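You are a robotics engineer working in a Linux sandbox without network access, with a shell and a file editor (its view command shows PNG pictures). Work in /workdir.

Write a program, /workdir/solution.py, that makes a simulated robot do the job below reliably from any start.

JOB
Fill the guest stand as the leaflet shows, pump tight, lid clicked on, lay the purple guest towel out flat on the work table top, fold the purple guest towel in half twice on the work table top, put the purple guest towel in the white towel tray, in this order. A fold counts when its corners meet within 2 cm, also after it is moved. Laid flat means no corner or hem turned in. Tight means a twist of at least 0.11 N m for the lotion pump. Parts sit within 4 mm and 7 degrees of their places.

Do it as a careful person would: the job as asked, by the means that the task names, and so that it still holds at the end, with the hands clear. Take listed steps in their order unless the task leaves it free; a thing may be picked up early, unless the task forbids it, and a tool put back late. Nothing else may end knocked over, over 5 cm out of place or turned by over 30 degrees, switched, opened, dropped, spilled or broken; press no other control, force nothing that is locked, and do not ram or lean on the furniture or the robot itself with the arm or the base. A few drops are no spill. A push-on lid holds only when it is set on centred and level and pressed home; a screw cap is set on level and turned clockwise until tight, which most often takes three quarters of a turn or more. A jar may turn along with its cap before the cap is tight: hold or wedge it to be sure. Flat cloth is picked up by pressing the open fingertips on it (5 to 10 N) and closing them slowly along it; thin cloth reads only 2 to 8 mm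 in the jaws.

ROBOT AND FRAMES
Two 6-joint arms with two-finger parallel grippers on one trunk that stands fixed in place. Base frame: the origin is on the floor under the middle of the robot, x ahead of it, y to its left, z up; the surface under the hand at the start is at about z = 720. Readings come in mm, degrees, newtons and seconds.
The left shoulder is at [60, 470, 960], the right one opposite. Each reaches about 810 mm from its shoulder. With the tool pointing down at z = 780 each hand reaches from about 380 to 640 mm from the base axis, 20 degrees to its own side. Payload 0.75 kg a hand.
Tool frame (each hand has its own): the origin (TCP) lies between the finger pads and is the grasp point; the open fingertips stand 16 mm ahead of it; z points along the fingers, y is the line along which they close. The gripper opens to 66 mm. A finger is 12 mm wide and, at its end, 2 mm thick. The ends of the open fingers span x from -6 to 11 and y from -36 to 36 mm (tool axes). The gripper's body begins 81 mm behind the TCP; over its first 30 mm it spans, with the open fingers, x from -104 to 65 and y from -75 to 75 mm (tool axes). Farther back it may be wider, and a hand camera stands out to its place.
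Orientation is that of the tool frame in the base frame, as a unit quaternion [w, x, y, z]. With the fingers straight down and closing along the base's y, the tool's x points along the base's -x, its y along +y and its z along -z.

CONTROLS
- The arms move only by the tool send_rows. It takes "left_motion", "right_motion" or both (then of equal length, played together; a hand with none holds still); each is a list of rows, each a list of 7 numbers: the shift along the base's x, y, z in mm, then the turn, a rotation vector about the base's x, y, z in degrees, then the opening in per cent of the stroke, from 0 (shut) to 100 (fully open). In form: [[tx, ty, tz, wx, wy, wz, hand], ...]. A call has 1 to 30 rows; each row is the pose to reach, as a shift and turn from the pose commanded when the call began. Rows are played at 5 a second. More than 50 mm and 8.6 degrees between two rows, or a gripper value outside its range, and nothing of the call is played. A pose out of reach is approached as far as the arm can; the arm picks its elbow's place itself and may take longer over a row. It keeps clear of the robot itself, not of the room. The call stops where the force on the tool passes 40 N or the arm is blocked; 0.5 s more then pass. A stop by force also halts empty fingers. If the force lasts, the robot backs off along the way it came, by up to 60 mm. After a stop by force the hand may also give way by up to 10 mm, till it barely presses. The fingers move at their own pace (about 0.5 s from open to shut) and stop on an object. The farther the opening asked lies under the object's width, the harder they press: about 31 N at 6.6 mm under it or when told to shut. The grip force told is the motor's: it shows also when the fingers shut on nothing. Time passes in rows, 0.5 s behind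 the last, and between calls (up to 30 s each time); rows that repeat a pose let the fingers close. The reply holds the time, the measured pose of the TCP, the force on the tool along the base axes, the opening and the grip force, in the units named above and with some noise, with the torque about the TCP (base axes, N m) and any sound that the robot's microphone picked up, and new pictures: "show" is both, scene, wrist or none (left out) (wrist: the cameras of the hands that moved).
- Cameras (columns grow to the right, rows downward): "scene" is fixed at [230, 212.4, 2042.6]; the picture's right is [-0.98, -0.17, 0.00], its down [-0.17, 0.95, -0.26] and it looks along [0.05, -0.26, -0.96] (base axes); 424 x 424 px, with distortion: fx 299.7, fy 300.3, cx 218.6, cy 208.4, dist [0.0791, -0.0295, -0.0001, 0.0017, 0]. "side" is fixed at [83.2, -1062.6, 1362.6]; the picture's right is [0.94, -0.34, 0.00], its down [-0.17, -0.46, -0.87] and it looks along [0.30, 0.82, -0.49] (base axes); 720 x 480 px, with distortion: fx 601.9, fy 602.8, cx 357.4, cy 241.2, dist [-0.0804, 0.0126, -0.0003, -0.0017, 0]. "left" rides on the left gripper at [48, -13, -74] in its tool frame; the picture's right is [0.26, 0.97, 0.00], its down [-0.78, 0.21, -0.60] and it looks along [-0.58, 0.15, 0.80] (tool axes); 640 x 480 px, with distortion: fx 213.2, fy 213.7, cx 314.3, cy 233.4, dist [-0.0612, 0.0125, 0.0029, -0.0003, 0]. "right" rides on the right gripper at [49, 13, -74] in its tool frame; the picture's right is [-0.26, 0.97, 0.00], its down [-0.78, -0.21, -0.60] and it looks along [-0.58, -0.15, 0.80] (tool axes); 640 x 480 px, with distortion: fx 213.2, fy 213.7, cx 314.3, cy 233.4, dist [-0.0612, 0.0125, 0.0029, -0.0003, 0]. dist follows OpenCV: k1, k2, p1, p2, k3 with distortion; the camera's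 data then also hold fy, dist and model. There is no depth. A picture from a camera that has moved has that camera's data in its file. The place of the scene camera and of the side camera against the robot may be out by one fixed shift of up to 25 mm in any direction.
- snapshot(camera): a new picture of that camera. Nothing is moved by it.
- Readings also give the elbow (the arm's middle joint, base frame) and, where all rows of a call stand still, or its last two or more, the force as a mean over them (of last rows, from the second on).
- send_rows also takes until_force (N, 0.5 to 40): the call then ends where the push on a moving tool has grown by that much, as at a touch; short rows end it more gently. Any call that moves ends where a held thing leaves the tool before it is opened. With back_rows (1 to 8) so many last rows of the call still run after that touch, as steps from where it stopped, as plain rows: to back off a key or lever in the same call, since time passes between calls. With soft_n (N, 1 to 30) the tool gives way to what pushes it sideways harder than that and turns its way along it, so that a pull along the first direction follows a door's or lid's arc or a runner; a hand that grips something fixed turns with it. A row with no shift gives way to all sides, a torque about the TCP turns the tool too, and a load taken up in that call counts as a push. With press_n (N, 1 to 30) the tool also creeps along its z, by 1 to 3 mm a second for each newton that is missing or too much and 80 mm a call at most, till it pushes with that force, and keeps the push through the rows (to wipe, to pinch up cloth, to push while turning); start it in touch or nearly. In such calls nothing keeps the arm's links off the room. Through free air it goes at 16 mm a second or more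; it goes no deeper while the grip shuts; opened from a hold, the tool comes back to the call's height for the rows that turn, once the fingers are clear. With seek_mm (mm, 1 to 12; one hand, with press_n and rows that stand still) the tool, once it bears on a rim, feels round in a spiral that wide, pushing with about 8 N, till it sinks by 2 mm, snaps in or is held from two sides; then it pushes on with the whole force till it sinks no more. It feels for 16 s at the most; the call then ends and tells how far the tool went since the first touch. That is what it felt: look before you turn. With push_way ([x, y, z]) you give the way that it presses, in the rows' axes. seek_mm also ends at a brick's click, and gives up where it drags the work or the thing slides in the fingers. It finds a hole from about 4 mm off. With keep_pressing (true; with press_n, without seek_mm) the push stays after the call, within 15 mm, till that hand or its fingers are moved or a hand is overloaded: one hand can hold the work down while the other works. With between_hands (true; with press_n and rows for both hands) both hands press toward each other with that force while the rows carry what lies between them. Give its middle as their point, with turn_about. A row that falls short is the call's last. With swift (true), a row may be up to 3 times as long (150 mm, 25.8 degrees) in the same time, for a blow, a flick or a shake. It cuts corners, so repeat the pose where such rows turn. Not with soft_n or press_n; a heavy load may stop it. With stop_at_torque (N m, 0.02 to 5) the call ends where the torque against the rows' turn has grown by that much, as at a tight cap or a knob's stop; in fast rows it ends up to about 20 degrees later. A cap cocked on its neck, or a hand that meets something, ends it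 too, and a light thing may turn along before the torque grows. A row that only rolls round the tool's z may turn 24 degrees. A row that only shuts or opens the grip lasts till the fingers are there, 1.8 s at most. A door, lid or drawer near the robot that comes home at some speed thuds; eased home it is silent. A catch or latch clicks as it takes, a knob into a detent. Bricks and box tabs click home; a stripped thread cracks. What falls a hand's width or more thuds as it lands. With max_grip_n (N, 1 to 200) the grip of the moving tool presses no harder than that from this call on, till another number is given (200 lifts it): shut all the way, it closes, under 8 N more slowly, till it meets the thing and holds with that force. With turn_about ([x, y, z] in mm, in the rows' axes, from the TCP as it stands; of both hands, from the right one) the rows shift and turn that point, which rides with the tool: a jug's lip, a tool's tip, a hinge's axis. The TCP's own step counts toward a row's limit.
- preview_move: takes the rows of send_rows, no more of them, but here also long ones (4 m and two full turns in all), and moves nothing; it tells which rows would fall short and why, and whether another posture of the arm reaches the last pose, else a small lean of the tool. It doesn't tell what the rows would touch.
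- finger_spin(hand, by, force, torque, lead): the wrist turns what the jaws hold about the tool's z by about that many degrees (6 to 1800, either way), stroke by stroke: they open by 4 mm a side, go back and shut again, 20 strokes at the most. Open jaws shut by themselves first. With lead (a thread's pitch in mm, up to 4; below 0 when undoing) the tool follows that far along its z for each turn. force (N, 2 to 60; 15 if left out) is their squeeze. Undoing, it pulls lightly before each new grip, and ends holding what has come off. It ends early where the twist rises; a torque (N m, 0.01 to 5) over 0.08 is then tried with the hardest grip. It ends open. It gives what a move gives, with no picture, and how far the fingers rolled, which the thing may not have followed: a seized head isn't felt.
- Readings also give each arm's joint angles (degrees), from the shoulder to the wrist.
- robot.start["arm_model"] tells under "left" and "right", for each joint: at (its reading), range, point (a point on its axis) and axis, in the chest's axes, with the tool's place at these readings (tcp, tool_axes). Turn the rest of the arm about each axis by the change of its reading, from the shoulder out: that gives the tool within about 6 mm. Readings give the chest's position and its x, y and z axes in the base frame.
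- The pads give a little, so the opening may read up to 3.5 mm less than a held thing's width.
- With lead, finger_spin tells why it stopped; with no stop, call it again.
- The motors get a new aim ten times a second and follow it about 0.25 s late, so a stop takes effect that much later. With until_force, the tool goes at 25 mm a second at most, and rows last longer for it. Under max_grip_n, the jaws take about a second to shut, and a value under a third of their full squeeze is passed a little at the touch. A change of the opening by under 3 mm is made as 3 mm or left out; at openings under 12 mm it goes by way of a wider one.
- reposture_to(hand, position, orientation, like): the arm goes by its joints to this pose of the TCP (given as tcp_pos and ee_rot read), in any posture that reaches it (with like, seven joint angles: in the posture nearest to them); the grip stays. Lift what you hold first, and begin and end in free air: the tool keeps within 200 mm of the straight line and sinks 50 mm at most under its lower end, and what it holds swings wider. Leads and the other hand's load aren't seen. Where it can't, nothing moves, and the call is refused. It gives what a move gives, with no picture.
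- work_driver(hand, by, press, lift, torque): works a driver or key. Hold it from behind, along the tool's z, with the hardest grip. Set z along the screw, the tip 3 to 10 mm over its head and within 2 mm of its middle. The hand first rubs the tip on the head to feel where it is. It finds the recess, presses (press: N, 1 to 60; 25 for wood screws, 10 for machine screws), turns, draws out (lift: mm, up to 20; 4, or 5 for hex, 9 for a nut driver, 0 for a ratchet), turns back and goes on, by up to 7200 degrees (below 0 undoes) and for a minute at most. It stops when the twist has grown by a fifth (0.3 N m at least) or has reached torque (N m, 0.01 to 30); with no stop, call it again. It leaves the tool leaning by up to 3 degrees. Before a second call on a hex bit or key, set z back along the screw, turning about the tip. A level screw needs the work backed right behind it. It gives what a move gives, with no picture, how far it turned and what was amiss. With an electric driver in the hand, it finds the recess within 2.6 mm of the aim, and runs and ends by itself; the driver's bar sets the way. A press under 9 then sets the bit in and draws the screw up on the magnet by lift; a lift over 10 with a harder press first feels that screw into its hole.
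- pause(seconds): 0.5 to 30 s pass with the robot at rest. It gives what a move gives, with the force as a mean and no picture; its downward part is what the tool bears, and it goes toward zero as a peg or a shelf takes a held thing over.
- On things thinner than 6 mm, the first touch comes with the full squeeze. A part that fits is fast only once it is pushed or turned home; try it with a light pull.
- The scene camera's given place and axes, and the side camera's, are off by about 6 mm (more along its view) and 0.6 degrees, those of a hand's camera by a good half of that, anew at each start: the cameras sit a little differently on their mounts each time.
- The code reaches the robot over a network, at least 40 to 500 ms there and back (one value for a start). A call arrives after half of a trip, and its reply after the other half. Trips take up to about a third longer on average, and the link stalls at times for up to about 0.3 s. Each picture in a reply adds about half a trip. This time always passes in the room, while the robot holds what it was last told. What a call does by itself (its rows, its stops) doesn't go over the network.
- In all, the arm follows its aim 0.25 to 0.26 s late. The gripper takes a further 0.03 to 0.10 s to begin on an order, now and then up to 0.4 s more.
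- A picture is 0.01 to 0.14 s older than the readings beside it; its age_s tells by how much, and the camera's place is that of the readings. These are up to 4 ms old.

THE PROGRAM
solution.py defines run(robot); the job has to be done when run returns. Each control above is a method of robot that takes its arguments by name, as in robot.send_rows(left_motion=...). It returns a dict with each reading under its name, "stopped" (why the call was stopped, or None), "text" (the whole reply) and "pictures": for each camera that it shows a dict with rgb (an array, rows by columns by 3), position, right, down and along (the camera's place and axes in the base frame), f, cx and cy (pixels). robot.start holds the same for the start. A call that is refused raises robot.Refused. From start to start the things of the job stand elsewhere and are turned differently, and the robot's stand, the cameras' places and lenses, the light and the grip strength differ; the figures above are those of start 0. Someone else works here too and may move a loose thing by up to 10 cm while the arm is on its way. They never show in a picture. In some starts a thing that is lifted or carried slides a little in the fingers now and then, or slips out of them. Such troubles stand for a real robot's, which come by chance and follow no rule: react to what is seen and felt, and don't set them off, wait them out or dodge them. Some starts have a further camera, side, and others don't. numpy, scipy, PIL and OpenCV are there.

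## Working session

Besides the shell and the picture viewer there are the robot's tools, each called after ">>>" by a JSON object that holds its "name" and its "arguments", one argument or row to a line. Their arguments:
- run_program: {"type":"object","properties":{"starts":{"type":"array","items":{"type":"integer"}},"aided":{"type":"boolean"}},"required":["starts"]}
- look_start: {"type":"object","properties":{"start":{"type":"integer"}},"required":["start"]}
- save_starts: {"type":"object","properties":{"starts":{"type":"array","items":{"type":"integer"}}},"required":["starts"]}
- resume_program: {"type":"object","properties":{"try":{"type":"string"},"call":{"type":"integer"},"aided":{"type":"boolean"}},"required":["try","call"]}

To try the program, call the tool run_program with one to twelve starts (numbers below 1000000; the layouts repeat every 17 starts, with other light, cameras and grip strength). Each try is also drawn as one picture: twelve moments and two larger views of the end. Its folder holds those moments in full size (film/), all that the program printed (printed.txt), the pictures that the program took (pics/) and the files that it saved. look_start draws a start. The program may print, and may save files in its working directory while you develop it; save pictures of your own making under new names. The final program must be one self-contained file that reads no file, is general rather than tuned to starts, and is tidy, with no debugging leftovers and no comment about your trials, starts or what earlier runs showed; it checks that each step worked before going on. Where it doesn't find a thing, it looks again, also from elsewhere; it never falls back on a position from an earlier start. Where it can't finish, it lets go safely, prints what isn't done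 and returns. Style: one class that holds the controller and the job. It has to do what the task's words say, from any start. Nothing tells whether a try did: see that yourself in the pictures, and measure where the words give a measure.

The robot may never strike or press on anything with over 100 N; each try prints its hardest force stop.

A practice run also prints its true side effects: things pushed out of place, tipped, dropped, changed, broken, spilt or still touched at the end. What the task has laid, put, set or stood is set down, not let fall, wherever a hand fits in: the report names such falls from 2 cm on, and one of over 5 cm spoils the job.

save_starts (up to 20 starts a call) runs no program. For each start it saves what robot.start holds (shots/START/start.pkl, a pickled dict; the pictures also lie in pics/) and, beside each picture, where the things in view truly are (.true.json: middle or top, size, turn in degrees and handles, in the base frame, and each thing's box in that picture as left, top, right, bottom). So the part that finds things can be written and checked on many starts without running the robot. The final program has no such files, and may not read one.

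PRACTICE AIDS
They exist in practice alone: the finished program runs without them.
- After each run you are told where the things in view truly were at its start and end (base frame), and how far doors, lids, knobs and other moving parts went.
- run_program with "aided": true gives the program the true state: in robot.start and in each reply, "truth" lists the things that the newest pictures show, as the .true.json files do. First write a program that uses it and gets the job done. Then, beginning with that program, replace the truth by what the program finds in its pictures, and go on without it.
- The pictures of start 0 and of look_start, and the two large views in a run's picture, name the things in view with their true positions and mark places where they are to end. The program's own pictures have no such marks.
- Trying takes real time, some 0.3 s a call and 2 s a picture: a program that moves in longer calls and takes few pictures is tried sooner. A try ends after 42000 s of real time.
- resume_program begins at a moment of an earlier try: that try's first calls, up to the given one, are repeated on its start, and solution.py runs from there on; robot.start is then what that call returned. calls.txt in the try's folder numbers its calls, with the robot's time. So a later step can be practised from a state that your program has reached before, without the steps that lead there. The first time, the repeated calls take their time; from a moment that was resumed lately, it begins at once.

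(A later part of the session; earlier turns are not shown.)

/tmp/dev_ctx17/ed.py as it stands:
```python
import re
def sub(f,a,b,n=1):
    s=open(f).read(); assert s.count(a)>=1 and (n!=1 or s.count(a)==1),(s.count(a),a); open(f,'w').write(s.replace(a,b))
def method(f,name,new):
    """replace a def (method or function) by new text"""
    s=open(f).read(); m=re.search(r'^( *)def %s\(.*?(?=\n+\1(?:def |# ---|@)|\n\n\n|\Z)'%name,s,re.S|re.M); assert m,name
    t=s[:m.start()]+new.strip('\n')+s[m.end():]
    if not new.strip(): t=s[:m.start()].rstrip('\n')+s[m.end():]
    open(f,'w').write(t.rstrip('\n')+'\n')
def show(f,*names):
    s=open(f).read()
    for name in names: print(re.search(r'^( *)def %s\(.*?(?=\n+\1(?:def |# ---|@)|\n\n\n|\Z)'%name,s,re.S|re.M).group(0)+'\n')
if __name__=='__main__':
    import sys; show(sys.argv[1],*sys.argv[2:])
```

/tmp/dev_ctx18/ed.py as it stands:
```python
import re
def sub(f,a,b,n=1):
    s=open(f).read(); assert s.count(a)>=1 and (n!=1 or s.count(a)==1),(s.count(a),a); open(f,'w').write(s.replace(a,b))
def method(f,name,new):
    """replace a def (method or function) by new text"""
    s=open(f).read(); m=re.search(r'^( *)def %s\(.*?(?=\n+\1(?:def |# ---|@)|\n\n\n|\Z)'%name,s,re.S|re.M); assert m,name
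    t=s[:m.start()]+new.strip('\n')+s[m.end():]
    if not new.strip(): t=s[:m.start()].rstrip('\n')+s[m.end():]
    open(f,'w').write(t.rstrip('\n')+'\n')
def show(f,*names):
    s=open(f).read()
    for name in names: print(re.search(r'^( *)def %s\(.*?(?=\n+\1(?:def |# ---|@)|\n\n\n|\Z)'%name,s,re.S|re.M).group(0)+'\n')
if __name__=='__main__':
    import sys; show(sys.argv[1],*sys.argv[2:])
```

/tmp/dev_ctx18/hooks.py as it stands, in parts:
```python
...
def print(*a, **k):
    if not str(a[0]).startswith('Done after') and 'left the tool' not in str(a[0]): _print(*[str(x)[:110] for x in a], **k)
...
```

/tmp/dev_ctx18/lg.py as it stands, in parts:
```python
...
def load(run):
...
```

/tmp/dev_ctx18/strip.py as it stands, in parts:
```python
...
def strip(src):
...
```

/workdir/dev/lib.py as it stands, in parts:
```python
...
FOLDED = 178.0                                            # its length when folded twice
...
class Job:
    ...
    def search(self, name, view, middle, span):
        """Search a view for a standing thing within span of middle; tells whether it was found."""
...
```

```bash
cd /workdir/dev && python ed.py job_stand.py look_down | head -24; ls ../runs/066_start217/pics | wc -l; ls ../runs/066_start217/pics | tail -4; cat $(ls ../runs/066_start217/pics/*.json | tail -1) | tr -d ' \n' | cut -c1-500; echo; grep -h "FOLDED\|TRAY" ../runs/059_start93/log.txt | cut -c1-250 | head -4; cat t106.py | head -30
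```

```text
    def look_down(self, hand, point, height=270.0, heading=0.0):
        """Take a view from over point, or from as near to there as the arm reaches."""
        out = turn([0, 0, self.bearing(hand, point)])
        for lean, outward, back in ((-10, 0, 0), (0, 0, 30), (0, 10, 70), (0, 25, 130), (0, 35, 200)):
            axes = turn(-outward * out[:, 1]) @ tool_axes(heading, lean)
            goal = tool_at(np.r_[point[:2], TABLE + height] - back * out[:, 0], axes, self.mount[hand][:3, 3])
            goal[0, 3] = max(goal[0, 3], PEDESTAL[0] + 70)
            while self.room(hand, goal, STROKE, self.obstacles()) < 15:
                goal = lifted(goal, 10)
            if self.room_in_joints(hand, goal) > 4:
                break
        self.travel(hand, goal, STROKE, show=True)
        return self.look(hand)

1408
996_left.json
996_left.png
998_left.json
998_left.png
{"position":[413.0,49.2,810.5],"right":[0.9969,-0.0488,0.0613],"down":[-0.0766,-0.7727,0.6302],"along":[0.0165,-0.6329,-0.774],"f":213.2,"cx":314.3,"cy":233.4,"fy":213.7,"dist":[-0.0612,0.0125,0.0029,-0.0003,0],"model":"radial","age_s":0.036}

import glob,re,sys
for f in sorted(glob.glob('../runs/%s*/log.txt'%sys.argv[1])):
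    o=[]; lays=0
    for l in open(f):
        if l.startswith('seen'): lays+=1
        if l.startswith('NOTE deep'): o.append('| views %d'%lays); lays=0
        m=re.match(r'(FOLDED|TRAY|END) SPREAD (\d+)\.0 (\d+)',l)
        if m: o.append(f'{m[1][0]}{m[2]}@{m[3]}')
        m=re.match(r'NOTE layers (\d+) (\d+)',l)
        if m: o.append(f'({m[2]})')
        if l.startswith('== find the towel'): o.append('t0=%s'%l.split()[-1])
        if 'STOP' in l and ('limit' in l or 'reach' in l or 'other arm' in l): o.append('STOP@'+l.split()[1])
    print(f[8:-8],' '.join(o))
```

```bash
cd /workdir/dev && for r in 057 058 059; do python t106.py $r | sed 's/STOP@[0-9]* *//g; s/t0=[0-9.]* //; s/@[0-9]*//g; s/views /v/g' | cut -c1-200; done; grep -h "SPREAD" ../runs/059_start93/log.txt | head -3 | cut -c1-250; sed -n '/^def peek/,/^def /p' hooks.py | cut -c1-260; grep -n "SPREAD" *.py | grep -v "^t1\|^lib" | cut -c1-400
```

```text
057_start55 | v4 F18 (22) (24) | v8 F16 (22) (21)
057_start56 | v4 F37 (39) (40) | v9 F21 (22) (22) | v6
057_start59 
057_start60 | v7 F14 (20) | v6 F17 (23) (22)
057_start74 | v4 F14 (18) | v7 F8 (3) T6 (4) E6
057_start75 | v4 F18 (21) (20) | v6 F15 (17) T10 (17) E10
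057_start76 | v5 F12 (13) | v10 F19 (16) T13 (18) E13
057_start77 | v4 F17 (22) (22) | v6 F11 (17) T9 (9) E9
057_start78 | v4 F12 (16) | v6 F14 (15) T14 (15) E14
057_start81 | v5 F31 (27) (27) | v6 F39 (45) (46) | v5 F13 (15) T11 (14) E11
057_start82 | v12 F35 (37) (37)
057_start83 | v4 F13 (17) | v7 F13 (15) T29 (35) (32)
058_start59 | v4 F12 (14) T15 (16) E15
058_start79 | v4 F18 (25) (20) | v8 F24 (26) (27) | v9
058_start80 | v4 F18 (20) (18) T15 (18) E15
058_start84 | v4 F46 (15) T27 (32) (29) | v8 F12 (14) T19 (24) (22) | v6 F16 (15) T16 (8) E16
058_start85 | v5 F71 (38) (36) | v7 F11 (13) T12 (14) E12
058_start86 E253
058_start87 | v3 F19 (21) (4) T30 (33) (36) | v13 F10 (13) T19 (24) (19) E19
058_start88 | v7 F10 (15) T7 (9) E7
058_start89 | v11 F19 (20) (13) T21 (10) E21
058_start90 | v3 F18 (8) T15 (11) E15
058_start91 | v5 F15 (16) T17 (21) (20) | v7 F13 (10) T9 (9) E9
058_start92 | v4 F13 (16) T11 (15) E11
059_start100 t0=481.7
059_start101 t0=514.1
059_start102 t0=563.2
059_start103 t0=518.7
059_start104 t0=540.8
059_start93 t0=529.1
059_start94 t0=599.9
059_start95 t0=600.7
059_start96 t0=467.0
059_start97 t0=650.7
059_start98 t0=540.3
059_start99 t0=581.0
def peek(J, L, tag, cam='side'):
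    L.snapshot(camera=cam if L.side else 'scene'); c, o, z = tw(L); d = lambda a, b: np.linalg.norm((c[a] - c[b])[:2]).round(); say(tag, *(['SPREAD', max(d(a, b) for a in range(4) for b in range(4))] if tag.isupper() else []), len(L.log), '(%d)' % mark(J, L), 
def mark(J, L):
arms.py:20:TRAIL_SPREAD = np.array([[0.3, 0, 0.07, 0], [0.7, 0.3, 0.15, 0.2], [0.5, 0.4, 0.1, 0.1], [0.3, 0, 0.05, 0],
dry.py:4:lib.say=lambda *a:None; lib.rel=lambda *a:''; lib.extra=lambda r:''; lib.TRAIL[:]=0; lib.TRAIL_SPREAD[:]=0
hooks.py:49:    L.snapshot(camera=cam if L.side else 'scene'); c, o, z = tw(L); d = lambda a, b: np.linalg.norm((c[a] - c[b])[:2]).round(); say(tag, *(['SPREAD', max(d(a, b) for a in range(4) for b in range(4))] if tag.isupper() else []), len(L.log), '(%d)' % mark(J, L), c.round().astype(int).tolist(), o, z, 'gap', J.gap('left'), J.gap('right'))
job_base.py:31:        self.trail_cov = {hand: TRAIL_SPREAD[:, None] ** 2 * np.diag([2, 1, 1, 1]) for hand in HANDS}
job_base.py:167:        self.trail[hand] = np.clip(self.trail[hand], TRAIL - 2.5 * TRAIL_SPREAD, TRAIL + 2.5 * TRAIL_SPREAD) * [0, 1, 1, 1]
p2.py:40:sub(f,"self.trail_cov = {hand: TRAIL_SPREAD[:, None] ** 2 * np.eye(4) for hand in HANDS}","self.trail_cov = {hand: TRAIL_SPREAD[:, None] ** 2 * np.diag([2, 1, 1, 1]) for hand in HANDS}")
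t80.py:5:    txt=open(d+'/log.txt').read(); m=re.search(r'FOLDED SPREAD \S+ (\d+)',txt)
t81.py:5:    txt=open(d+'/log.txt').read(); m=re.search(r'FOLDED SPREAD \S+ (\d+)',txt)
t82.py:6:    txt=open(d+'/log.txt').read(); m=re.findall(r'FOLDED SPREAD \S+ (\d+)',txt); e=re.search(r'TRAY SPREAD \S+ (\d+)',txt)
t84.py:6:    txt=open(d+'/log.txt').read(); m=re.search(r'TRAY SPREAD \S+ (\d+)',txt)
t86.py:8:    txt=open(d+'/log.txt').read(); m=list(re.finditer(r'FOLDED SPREAD (\S+) (\d+) \S+ (\[\[.*?\]\])',txt))
t86.py:15:    t=re.search(r'TRAY SPREAD (\S+) (\d+) \S+ (\[\[.*?\]\])',txt[m.end():]); deep=re.findall(r'NOTE deep \[(.*)\]',txt)[-1]
```

```bash
cd /workdir/dev && cat > t120.py <<'E'
import glob,re,sys,numpy as np
np.set_printoptions(suppress=True,precision=1,linewidth=200)
YAW={0:-85,1:-89,2:-58,3:-99,4:-85,5:-123,8:-73,9:-78,10:-73,11:-93,12:-101,13:-92,14:-103,15:-73,16:-86}
def layers(c,yaw=0):
    c=np.array(c,float); b=c[:,2].argmin()
    # own corners: long edges are 0-1 and 2-3
    order=[b,{0:3,3:0,1:2,2:1}[b],{0:2,2:0,1:3,3:1}[b],{0:1,1:0,2:3,3:2}[b]]
    d=c[order]-c[b]; a=np.radians(yaw)
    u=np.array([np.sin(a),-np.cos(a)]); v=np.array([-np.cos(a),-np.sin(a)])
    return np.r_[d[1:,:2]@u,d[1:,:2]@v,d[1:,2]]
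if __name__=='__main__':
  F=[];T=[];D=[]
  for r in sys.argv[1:]:
    for f in sorted(glob.glob('../runs/%s*/log.txt'%r)):
        s=int(f.split('start')[1].split('/')[0]); last=None
        for l in open(f):
            m=re.match(r'(FOLDED|TRAY) SPREAD (\S+) (\d+) \S+ (\[\[.*?\]\])',l)
            if not m: continue
            if m[1]=='FOLDED':
                last=layers(eval(m[4])); F.append(last); print(f[8:-8],'F',m[2],last.round())
            elif s%17 in YAW:
                t=layers(eval(m[4]),YAW[s%17]+90); T.append(t); D.append(t-last); print(' '*11,'T',m[2],t.round())
  for n,A in (('F',F),('T',T),('T-F',D)):
    A=np.array(A); med=np.median(A,0); print(n,len(A),'med',med,'mad',1.48*np.median(abs(A-med),0))
E
python t120.py 057 058; python - <<'E'
from t120 import *
R={212:[[403,188,735],[405,188,740],[393,195,749],[402,186,729]],213:[[399,199,734],[401,197,739],[396,206,748],[393,201,729]],214:[[452,172,741],[457,159,738],[455,158,733],[454,167,752]],215:[[347,218,741],[348,217,735],[345,219,730],[344,223,747]],216:[[332,236,741],[325,226,737],[322,225,728],[324,239,744]],217:[[281,93,729],[280,101,744],[286,102,740],[280,94,736]],218:[[348,248,733],[343,251,738],[351,256,748],[349,249,728]],219:[[347,185,752],[346,180,730],[343,180,736],[352,176,742]],220:[[416,256,735],[430,252,738],[431,257,747],[420,250,728]],221:[[406,192,738],[404,199,743],[403,201,750],[399,193,733]],222:[[344,197,728],[344,206,747],[344,203,742],[351,191,745]],223:[[396,137,736],[396,143,741],[394,152,748],[399,138,730]]}
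A=np.array([layers(c,YAW[s%17]+90) for s,c in R.items()]); print('066 mean',A.mean(0),'sd',A.std(0))
E
```

```text
057_start55 F 18.0 [  2.  -2. -10.  10.  -1.  -4.  11.  16.  19.]
057_start55 F 16.0 [ -2.  -2. -16.   6.   2.  -2.   7.  12.  20.]
057_start56 F 37.0 [-13. -26. -36.  15. -11. -10.   3.  19.  19.]
057_start56 F 21.0 [  0. -15. -21.   0.   0.   3.   7.  10.  15.]
057_start60 F 14.0 [  2.   3. -11.   3.   2.  -1.   8.  14.  23.]
057_start60 F 17.0 [ -3.   4. -12.   7.   2.  -4.   8.   9.  19.]
057_start74 F 14.0 [ 5. -6. -9. -1.  5. -2. 10. 14. 27.]
057_start74 F 8.0 [-1. -5. -5.  5.  6.  2.  8. 14. 21.]
057_start75 F 18.0 [  3.   2. -10.   8.  10.  -3.   8.  14.  19.]
057_start75 F 15.0 [ 4.  2. -9.  4.  3. -3. 10. 20. 21.]
057_start76 F 12.0 [ 6. -4. -3. -7.  0. -1.  4.  5. 21.]
057_start76 F 19.0 [ -2.  -3. -10.  -9.  -1.   8.  13.  20.  22.]
            T 13.0 [-1.  1. -8. -2. -3.  7.  6. 13. 15.]
057_start77 F 17.0 [  0.  17.   8.   0.   1. -13.   6.   7.  19.]
057_start77 F 11.0 [ 3.  2. -6.  5.  8.  0.  7. 16. 22.]
            T 9.0 [-1. -1. -7.  6.  9.  6.  6. 14. 21.]
057_start78 F 12.0 [  2.   0. -10.   3.   2.   5.   8.  13.  28.]
057_start78 F 14.0 [ 6. -1. -8.  0.  0. -1.  6. 13. 24.]
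            T 14.0 [ -1.  -5. -14.  -0.  -3.  -3.   6.  12.  23.]
057_start81 F 31.0 [ -1.  25.   4.   6. -11.   4.   6.   6.  15.]
057_start81 F 39.0 [  9.  17.   7.  12.  18. -20.   6.  17.  24.]
057_start81 F 13.0 [ 3.  7. -3.  6. -6. -4.  6. 10. 19.]
            T 11.0 [ 1.  5. -4.  2. -8. -5.  6. 11. 19.]
057_start82 F 35.0 [-11. -22. -27.   5. -27. -11.  17.  39.  49.]
057_start83 F 13.0 [ 2.  1. -5.  6.  3. -5.  6. 12. 25.]
057_start83 F 13.0 [ 0.  3. -8.  6. -5.  1.  8. 13. 21.]
            T 29.0 [ -1.   0. -24.   4.  -7.   9.   7.  11.  17.]
058_start59 F 12.0 [ -5. -10. -12.  -2.   0.   0.   8.  13.  19.]
            T 15.0 [ -2. -12. -14.  -3.  -4.  -4.   7.  12.  18.]
058_start79 F 18.0 [  1. -16. -14. -13.  -7.  -8.  19.  14.  25.]
058_start79 F 24.0 [  2. -21. -20.  -2.  -7.  -3.  14.  14.  24.]
058_start80 F 18.0 [  5.  -7. -13.  -5.  -9.  -4.  11.  11.  21.]
            T 15.0 [  3.  -6. -11.  -4. -12.  -8.  12.  11.  22.]
058_start84 F 46.0 [  3.   2. -43.   5.  -8.  -1.   7.  16.  13.]
            T 27.0 [ -0.  -3. -27.   2. -10.  -1.   6.  15.  16.]
058_start84 F 12.0 [  5.   4.  -1.  -8. -11.  -1.   5.  10.  14.]
            T 19.0 [ -4.  -2. -13.  -5.  -9.   6.   5.  10.  10.]
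058_start84 F 16.0 [-1. 13.  3.  0. -7. -5.  6.  4. 19.]
            T 16.0 [-4. 12.  5. -0. -3. -2.  6.  5. 20.]
058_start85 F 71.0 [  2. -50.  -7.  -2. -51. -25.   6.   6.  28.]
058_start85 F 11.0 [ 7.  1. -4.  0. -1.  0.  5. 13. 21.]
            T 12.0 [  2.  -8. -10.  -1.  -1.   0.   6.  13.  21.]
058_start87 F 19.0 [ 10.   0.   2. -16.  -9.  -4.   7.   5.  16.]
            T 30.0 [ 11.  -4.  -9. -24. -13.  -2.  11.   8.  15.]
058_start87 F 10.0 [ 5. -3. -5. -9. -3. -6. 10. 13. 29.]
            T 19.0 [  6.  -8. -13.  -7.  -6.  -7.  11.  13.  29.]
058_start88 F 10.0 [-5. -2. -5.  0.  2. -8.  5. 19. 20.]
            T 7.0 [-2. -1. -5. -1.  1. -4.  6. 19. 22.]
058_start89 F 19.0 [ 5. 19. 12.  8. -3.  2.  9. 12. 17.]
            T 21.0 [ 6. 19. 12.  3. -8. -3.  9. 13. 16.]
058_start90 F 18.0 [13. 16. 10. -2. -8. -6.  8. 12. 25.]
            T 15.0 [  8.  11.   4.  -1. -10.  -7.   9.  12.  24.]
058_start91 F 15.0 [  3.  -8. -10.   5.   5.  -2.   9.  14.  22.]
058_start91 F 13.0 [ 8. -3. -1.  2.  8.  2.  4. 13. 25.]
058_start92 F 13.0 [ 6. -2. -7. -1.  0. -4.  8. 15. 21.]
F 39 med [ 2. -1. -8.  2.  0. -3.  8. 13. 21.] mad [4.4 5.9 5.9 5.9 7.4 4.4 3.  3.  3. ]
T 16 med [-0.5 -1.6 -9.6 -0.7 -6.7 -2.6  6.  12.  19.5] mad [3.2 6.4 6.5 4.  5.3 3.7 0.7 1.5 4.4]
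T-F 16 med [-1.8 -2.9 -1.8 -0.5 -2.2 -0.4  0.   0.  -1. ] mad [3.7 3.1 6.  2.6 1.7 4.3 1.5 1.5 1.5]
066 mean [ 0.1 -3.7 -8.3 -1.5 -3.4 -1.6  6.9 10.9 18.4] sd [2.9 6.1 3.4 3.6 4.1 4.1 3.3 1.5 1.8]
```

```bash
cd /workdir/dev && for r in 054 055 056 057 058; do echo "$r $(grep -h '^BITE, SPRING\|^STAGGER' $(ls -d ../runs/${r}_start* | head -1)/solution.py | cut -c1-30 | tr -s ' \n' ' ')"; python t120.py $r 2>/dev/null | grep "^F \|^T "; done; python t120.py 056 | grep " F " | cut -c10-80 | paste - - 
```

```text
054 BITE, SPRING = 44.0, 33.0 STAGGER = 10.0 
F 10 med [ 4.5  5.   3.   2.5 -1.   0.   6.5 11.  21.5] mad [5.2 7.4 7.4 3.7 5.2 3.7 2.2 1.5 3. ]
T 9 med [ 3.8  8.  -1.1 -0.1 -1.1  0.4  6.  11.  22. ] mad [ 4.8 10.6 10.   1.9  9.2  4.4  1.5  0.   3. ]
055 BITE, SPRING = 44.0, 33.0 STAGGER = 8.0 
F 11 med [-2. 11.  0.  3. -5. -3.  6. 12. 19.] mad [ 3.   5.9  8.9  4.4  8.9 10.4  1.5  3.   4.4]
T 9 med [-1.6 11.  -2.3  2.5 -3.2 -5.4  6.  12.  19. ] mad [ 2.4  9.2  6.7  3.7  7.4 10.   1.5  3.   1.5]
056 BITE, SPRING = 44.0, 38.0 STAGGER = 9.0 
F 14 med [ 2.   7.  -3.5  3.  -1.5 -3.5  6.  12.5 21. ] mad [3.  6.7 5.9 3.  8.1 7.4 0.7 2.2 1.5]
T 9 med [-0.5  1.6 -7.2  2.  -0.6  2.5  6.  12.  21. ] mad [3.  3.6 2.4 2.  6.6 8.1 1.5 1.5 4.4]
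057 BITE, SPRING = 44.0, 43.0 STAGGER = 10.0 
F 22 med [ 2.   0.5 -9.   5.   1.5 -2.   7.5 13.5 21. ] mad [3.7 5.2 5.2 3.  3.7 3.7 2.2 4.4 3. ]
T 5 med [-1.2  0.1 -8.4  2.  -2.9  5.6  6.  12.  19. ] mad [0.2 1.5 6.2 3.3 6.5 5.7 0.  1.5 3. ]
058 BITE, SPRING = 44.0, 43.0 STAGGER = 10.0 
F 17 med [ 5. -2. -5. -2. -7. -4.  8. 13. 21.] mad [ 4.4  8.9 10.4  4.4  5.9  4.4  3.   1.5  5.9]
T 11 med [  2.1  -3.3 -10.   -1.3  -8.4  -2.9   7.   12.   20. ] mad [6.2 6.9 6.4 3.6 5.3 3.  3.  1.5 5.9]
62 F 13.0 [ 6.  9. -3.  4. -5.  0.  7. 11. 18.]	63 F 15.0 [  2.  -4. -11.   4.   4.  -3.   7.  14.  27.]
64 F 25.0 [ -1.  24.  14.   6.   4. -10.   6.  15.  20.]	65 F 16.0 [ 2.  7. -4. -2.  2. -9.  5. 10. 21.]
67 F 26.0 [  0.  21.   8.   3. -12.  -5.   6.  14.  21.]	67 F 27.0 [  0.  24.  13.   3. -10.  -8.   6.  12.  21.]
67 F 18.0 [ 0.  3. -5.  9. -6. -8.  4. 16. 20.]	68 F 17.0 [ 2. 10. -5.  0. -3.  6.  6. 10. 22.]
69 F 14.0 [ 4.  6.  4.  3.  8. 13.  6. 13. 19.]	70 F 11.0 [ 3.  2. -6.  6. 11.  8.  6. 11. 24.]
70 F 12.0 [ 2. -1. -9.  1.  0.  5.  8. 14. 22.]	71 F 15.0 [  0.   7.  -1.  -7. -13.  -4.  11.  12.  20.]
72 F 11.0 [ 5. 10.  8.  2.  4.  3.  6. 11. 25.]	73 F 12.0 [ -5.   0.  -5.   1. -10.  -5.   9.  13.  26.]
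```

```bash
cd /workdir/dev && cat > t121.py <<'E'
import glob,json,sys,re,cv2,numpy as np
ims=[]
for s in sys.argv[2:]:
    d='../runs/%s_start%s/'%(sys.argv[1],s)
    T={int(l.split()[0]):float(l.split()[1]) for l in open(d+'calls.txt') if l[0].isdigit()}
    t0=float(re.search(r'after (\d+) s: find the towel',open(d+'printed.txt').read())[1])
    P=sorted((int(f.split('/')[-1].split('_')[0]),f) for f in glob.glob(d+'pics/*t.json'))
    J=[(n,f,json.load(open(f))) for n,f in P if T.get(n,0)>t0+100]
    for k,(n,f,j) in enumerate(J):
        p=np.array(j['position'])
        if abs(j['along'][2]+0.89)>0.06 or not 885<p[2]<915: continue
        if k and np.linalg.norm(p-J[k-1][2]['position'])<30: continue
        again=k+1<len(J) and np.linalg.norm(p-J[k+1][2]['position'])<30
        g=np.arange(-50,50,0.5); X=np.stack(np.broadcast_arrays(p[0]+12-g[:,None],p[1]+12-g[None,:],733.0),-1)-p
        R=np.array([j['right'],j['down'],j['along']]); c=X@R.T; x=c[...,:2]/c[...,2:]; r2=(x**2).sum(-1,keepdims=True)
        x=x*(1+j['dist'][0]*r2+j['dist'][1]*r2**2)*j['f']+[j['cx'],j['cy']]
        im=cv2.remap(cv2.imread(f[:-4]+'png'),x.astype(np.float32),None,cv2.INTER_CUBIC)
        cv2.putText(im,'%s:%d %s'%(s,n,'X' if again else 'ok'),(2,12),0,0.42,(0,0,0),1); ims.append(im)
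while len(ims)%8: ims.append(ims[0]*0)
cv2.imwrite('../v/b.png',np.vstack([np.hstack(ims[i:i+8]) for i in range(0,len(ims),8)])); print(len(ims))
E
python t121.py 066 217 218 219 220 221 223 212 216
```

```text
112
```

View /workdir/v/b.png

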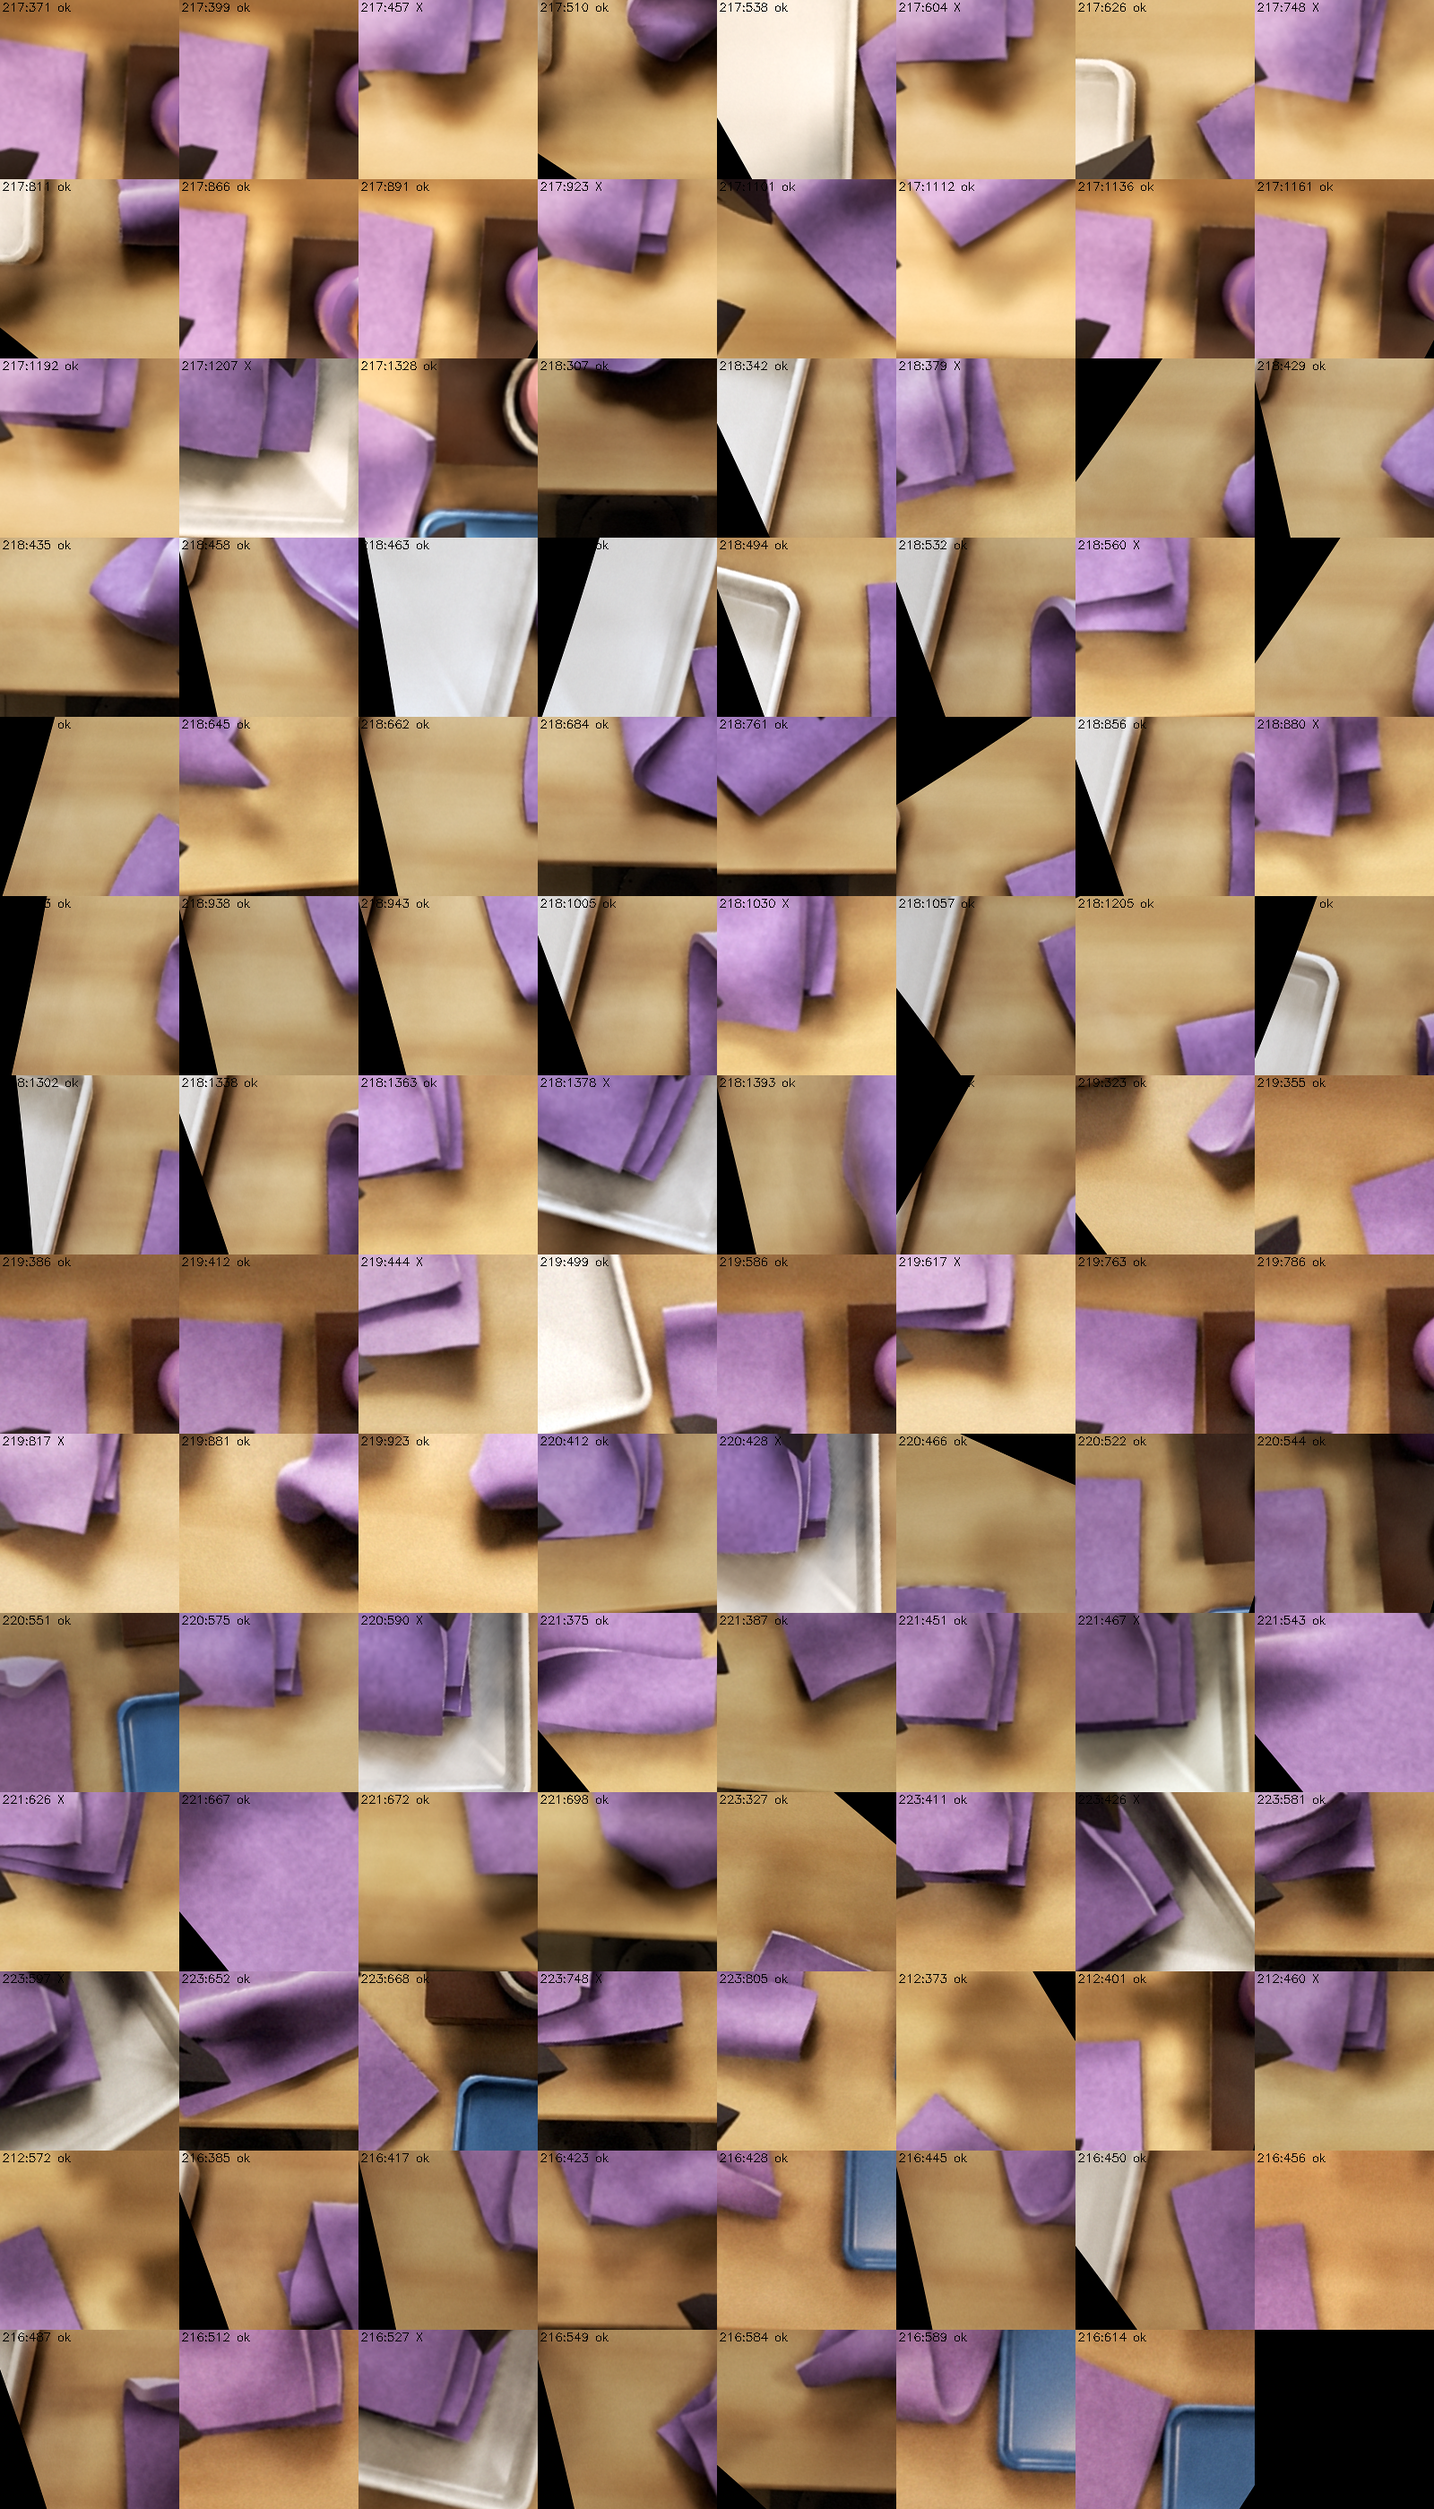

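```bash
cd /workdir/dev && grep -n "peek(" job_towel.py | sed 's/.*peek(self, self.robot, //' | cut -c1-40 | tr '\n' ';'; echo; python - <<'E'
import re
s=open('job_towel.py').read()
for n in ('release','see_strip','end_grasp','take_end'):
    m=re.search(r'^    def %s\(.*?(?=^    def |\Z)'%n,s,re.S|re.M); print(m.group(0))
E
```

```text
'seen');'taut %s %.0f' % (list(headings.values();'top %s' % np.round(ends).tolist());'down');'down');'FOLDED');'upper %d' % height);'TRAY');
    def release(self, points, headings, way, opening, sweep=((33, 8),)):
        """Open the fingers at points while they go on this way, so that they drag nothing back.

        The sweep (ahead, up) then strokes the hem out."""
        def stops(*steps):
            return {hand: [point + np.r_[ahead * way, rise] for ahead, rise in steps] for hand, point in points.items()}

        self.lead(stops((opening / 2 - 4, 0)), headings, opening, speed=20)
        self.lead(stops(*sweep, (sweep[-1][0], 80)), headings, opening, speed=50, show=True)


    def see_strip(self):
        """The middle of the towel's left end and which way that faces, if it lies folded once; else None."""
        outline = self.see_towel('right', self.towel_place() + [70, 0], TABLE + 9)[0]
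        end, outward, size = box_of(outline, [0, 1])
        say('  strip', size, round(area_of(outline) / size.prod(), 2))
        if abs(size[0] - LONG - 5) > 22 or abs(size[1] - 2 * HALF_STRIP) > 14 or area_of(outline) < 0.85 * size.prod():
            return None
        return end, outward


    def end_grasp(self, end, outward, bite):
        """A grasp with one finger beyond the strip's end, as near to its middle as there is room, and its opening."""
        for beyond, aside, room in ((10, 0, 5), (6, 0, 1), (6, 15, 1), (6, -15, 1), (5, 0, -4), (5, 30, -4), (5, -30, -4)):
            point = end + (beyond - bite) / 2 * outward + aside * np.array([-outward[1], outward[0]])
            grasp = self.cloth_grasp('left', point, angle_of(outward) - 90, 1, bite + beyond, room=room)
            if grasp is not None:
                return grasp, bite + beyond
        raise Trouble("there is no room for a finger at the towel's end")


    def take_end(self, end, outward):
        """Pinch up both layers at the strip's end; gives the way along the strip and how the grasp lies off its middle."""
        for bite, force in ((BITE, 9), (BITE, 12), (BITE + 5, 14)):
            end, outward = self.see_edge(end, outward, TABLE + 6)
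            grasp, opening = self.end_grasp(end, outward, bite)
            if self.pinch('left', grasp, opening, force, 20) > 5:
                aside = apply(grasp, TIP)[:2] - end
                return -outward, aside - aside @ outward * outward
            self.move('left', lifted(grasp, 10), speed=40)
            self.grip({'left': 40}, 6)
            self.move('left', lifted(grasp, 60))
        raise Trouble('the folded towel could not be taken by its end')
```

```bash
cd /workdir/dev && cat > t122.py <<'E'
import glob,re,sys,numpy as np
from t120 import layers
rows=[]
for r in sys.argv[1:]:
    for f in sorted(glob.glob('../runs/%s*/log.txt'%r)):
        last=strip=down=None
        for l in open(f):
            m=re.search(r'\(\d+\) (\[\[.*?\]\])',l)
            if m: last=np.array(eval(m[1]),float)
            if l.startswith('NOTE deep'): down=None
            if l.startswith('down') and down is None: down=last
            if l.startswith('  strip'): strip=last
            if l.startswith('FOLDED') and strip is not None:
                b=last[:,2].argmin(); o=[b,3-b,b^2,b^1]; s=strip[o]
                u=s[0,:2]-s[3,:2]; lb=np.linalg.norm(u); u/=lb; v=np.array([u[1],-u[0]])
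                dr,dl=s[1]-s[0],s[2]-s[3]; F=layers(last)
                if abs(F[:6]).max()<30: rows.append([int(r),lb,np.linalg.norm((s[1]-s[2])[:2]),dr[:2]@u,dl[:2]@u,dr[:2]@v,dl[:2]@v,dr[2],dl[2],F[0],F[1]-F[2],F[3],F[4]-F[5],F[2]])
A=np.array(rows); N='lb lt Ru Lu Rv Lv Rz Lz F21u F34u F21v F34v F4u'.split()
print(N)
for r in sorted(set(A[:,0])): print(int(r),(A[:,0]==r).sum(),A[A[:,0]==r,1:].mean(0))
print('sd',A[:,1:].std(0))
for a,b in (('Ru','F21u'),('Lu','F34u'),('Rv','F21v'),('Lv','F34v'),('Lu','F4u'),('Lz','F34u')):
    x,y=A[:,1+N.index(a)],A[:,1+N.index(b)]; p=np.polyfit(x,y,1); print(a,b,p.round(2),(y-np.polyval(p,x)).std().round(1))
print('fold1 xy>20:',(np.hypot(A[:,3],A[:,5])>20).mean().round(2),(np.hypot(A[:,4],A[:,6])>20).mean().round(2))
E
python t122.py 054 055 056 057 058
```

```text
['lb', 'lt', 'Ru', 'Lu', 'Rv', 'Lv', 'Rz', 'Lz', 'F21u', 'F34u', 'F21v', 'F34v', 'F4u']
54 10 [352.1 339.6   3.3  15.9  -2.1  -0.5  14.   12.    3.8   4.4   0.8  -1.    3.2]
55 11 [352.2 342.8  -0.    9.6   2.1  -0.2  10.4   7.2  -1.6  13.5   3.3  -2.2  -3.1]
56 14 [353.7 342.2   1.5  13.   -1.4  -0.8  14.4  11.1   1.4   8.6   2.4  -0.6  -0.1]
57 21 [352.5 343.1   1.8  11.4   0.9   2.9  13.9   9.4   1.3   8.9   3.6   3.   -7.8]
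58 15 [352.8 340.9   3.7  15.6  -5.7  -0.7  15.5  11.8   3.9   3.1  -2.9  -0.2  -4.3]
sd [3.5 5.7 4.5 4.5 6.2 9.5 5.2 5.7 4.5 6.3 5.5 9.5 8.8]
Ru F21u [ 0.9 -0.1] 2.0
Lu F34u [-0.8 17.6] 5.3
Rv F21v [0.8 2.5] 2.3
Lv F34v [ 0.9 -0.2] 4.2
Lu F4u [  0.6 -10.6] 8.5
Lz F34u [-0.5 12.4] 5.8
fold1 xy>20: 0.01 0.2
```

```bash
cd /workdir/dev && cat > t123.py <<'E'
import glob,re,numpy as np
from t120 import layers,YAW
S={'054':(33,10),'055':(33,8),'056':(38,9),'057':(43,10),'058':(43,10)}
F=[];D=[]
for r,(sp,st) in S.items():
    for f in sorted(glob.glob('../runs/%s*/log.txt'%r)):
        s=int(f.split('start')[1].split('/')[0])
        for l in open(f):
            m=re.match(r'(FOLDED|TRAY) SPREAD (\S+) (\d+) \S+ (\[\[.*?\]\])',l)
            if not m: continue
            if m[1]=='FOLDED': last=layers(eval(m[4])); F.append((sp,st,last))
            elif s%17 in YAW and r!='055': D.append(layers(eval(m[4]),YAW[s%17]+90)-last)
def spread(x,k=2):
    P=np.vstack([np.zeros(3),x.reshape(3,3).T])[:,:k]; return np.linalg.norm(P[:,None]-P,axis=-1).max()
print(len(F),len(D),np.mean(D,0))
for slope in (0.7,1.0):
  for st in (8,10,12,14):
    o=[]
    for sp in (31,33,35,37,39,41.5):
        a=[];b=[]
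        for s0,t0,x in F:
            x=x.copy(); x[1:3]+=slope*(s0-sp); x[0]+=0.9*(st-t0); x[1]-=0.8*(st-t0)
            for d in D:
                ok=spread(x)<17 and spread(x+d)<17; a.append(ok)
                if ok: b.append(spread(x+d,3)<=20)
        o.append('%g: %.2f/%.2f'%(sp,np.mean(a),np.mean(b)))
    print(slope,st,'  '.join(o))
E
python t123.py
```

```text
74 34 [-2.1 -2.2 -3.5 -0.9 -1.2  0.6 -0.1 -0.2 -0.9]
0.7 8 31: 0.39/0.15  33: 0.41/0.16  35: 0.42/0.16  37: 0.42/0.16  39: 0.43/0.15  41.5: 0.41/0.14
0.7 10 31: 0.44/0.17  33: 0.45/0.18  35: 0.45/0.17  37: 0.45/0.16  39: 0.44/0.15  41.5: 0.40/0.14
0.7 12 31: 0.47/0.20  33: 0.48/0.20  35: 0.48/0.18  37: 0.46/0.17  39: 0.42/0.17  41.5: 0.39/0.15
0.7 14 31: 0.48/0.21  33: 0.48/0.20  35: 0.45/0.19  37: 0.42/0.18  39: 0.39/0.18  41.5: 0.32/0.17
1.0 8 31: 0.32/0.16  33: 0.40/0.17  35: 0.42/0.16  37: 0.44/0.15  39: 0.43/0.15  41.5: 0.40/0.13
1.0 10 31: 0.41/0.18  33: 0.44/0.17  35: 0.46/0.18  37: 0.46/0.17  39: 0.44/0.15  41.5: 0.38/0.13
1.0 12 31: 0.46/0.19  33: 0.48/0.21  35: 0.48/0.20  37: 0.46/0.18  39: 0.42/0.16  41.5: 0.36/0.15
1.0 14 31: 0.48/0.22  33: 0.49/0.21  35: 0.47/0.20  37: 0.44/0.18  39: 0.39/0.17  41.5: 0.30/0.15
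```

```bash
cd /workdir/dev && python ed.py job_towel.py stand_by see_towel | head -60; python ed.py job_stand.py other_arm; grep -v "send_rows$\|snapshot$\|pause$" ../runs/066_start215/calls.txt | head -5; cat > t124.py <<'E'
import glob,json,sys,re,numpy as np
d='../runs/%s/'%sys.argv[1]
T={int(l.split()[0]):float(l.split()[1]) for l in open(d+'calls.txt') if l[0].isdigit()}
t0=float(re.search(r'after (\d+) s: lay the soap',open(d+'printed.txt').read())[1])
P=sorted((int(f.split('/')[-1].split('_')[0]),f) for f in glob.glob(d+'pics/*t.json'))
print(' '.join('%d%s%s'%(n,f.split('_')[-1][0],str(np.round(json.load(open(f))['position']).astype(int).tolist()).replace(' ','')) for n,f in P if T.get(n,0)>t0 and n<int(sys.argv[2])))
E
python t124.py 066_start215 330; python t124.py 066_start213 310
```

```text
    def stand_by(self, hand):
        goal = tool_at([330, 360 * SIDE[hand], TABLE + 260], tool_axes())
        if np.linalg.norm(offset(goal, self.pose(hand))) > 20:
            self.travel(hand, goal, STROKE)

    def see_towel(self, hand, point, level=TABLE + 3):
        """The towel's outline and corners, from as many views as it takes to see all of it."""
        self.stand_by(OTHER[hand])
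        views, spot = [], np.array(point[:2])
        for heading in (0, 0, 25, -25, 50):
            views.append(self.look_down(hand, np.clip(spot, [270, -400], [600, 400]), 350, heading * -SIDE[hand]))
            outline, unsure = towel_outline(views, level)
            if len(outline) > 100 and not unsure.any():
                break
            if len(outline) > 100:
                spot = outline[np.argmax(sum(np.roll(unsure, k) * (40 - abs(k)) for k in range(-39, 40)))] - [10, 0]
            else:
                spot = point[:2] + turn([0, 0, 100 * len(views)])[:2, 0] * 130
        if len(outline) < 100:
            raise Trouble('the towel was not found')
        show_corners(outline, corners_of(outline, unsure)); peek(self, self.robot, 'seen')
        return outline, corners_of(outline, unsure)

    def other_arm(self, hand):
        return arm_points(OTHER[hand], self.arm[OTHER[hand]], self.pose(OTHER[hand]))

251r[378,-328,860] 252r[381,-330,857] 253r[381,-331,856] 256r[380,-331,841] 260r[382,-331,862] 262r[290,-360,854] 263r[288,-358,831] 269r[363,-471,872] 270r[363,-473,864] 273r[365,-472,852] 278r[365,-472,874] 279r[212,-301,865] 281r[262,-312,983] 282r[233,-352,862] 283r[229,-352,841] 288r[377,-330,872] 290r[378,-330,863] 295r[378,-330,873] 296l[415,281,995] 297l[380,170,952] 299r[303,-62,1064] 300r[354,-60,1066] 303l[312,32,890] 305l[265,32,806] 307l[266,30,828] 309r[437,-16,863] 319r[305,-58,1062] 320r[360,-59,1063] 322l[456,90,881] 324l[420,80,812] 327l[421,78,834] 328r[281,-215,887]
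237r[432,-330,862] 239r[433,-328,860] 242r[434,-329,846] 246r[435,-328,865] 247r[340,-380,853] 248r[333,-381,832] 254r[410,-457,874] 255r[409,-457,866] 258r[410,-456,853] 262r[413,-456,876] 263r[252,-321,865] 264r[255,-319,845] 270r[433,-329,877] 271r[434,-328,867] 276r[434,-328,875] 277l[426,282,986] 278l[402,158,948] 281r[307,-83,1072] 282r[371,-54,1073] 284l[336,23,893] 286l[316,19,813] 288l[322,25,832] 290r[486,-69,868] 295r[480,-74,789] 297r[475,-68,807] 307l[228,4,826] 307r[332,-221,828] 309l[215,2,903] 309r[322,-223,907]
```

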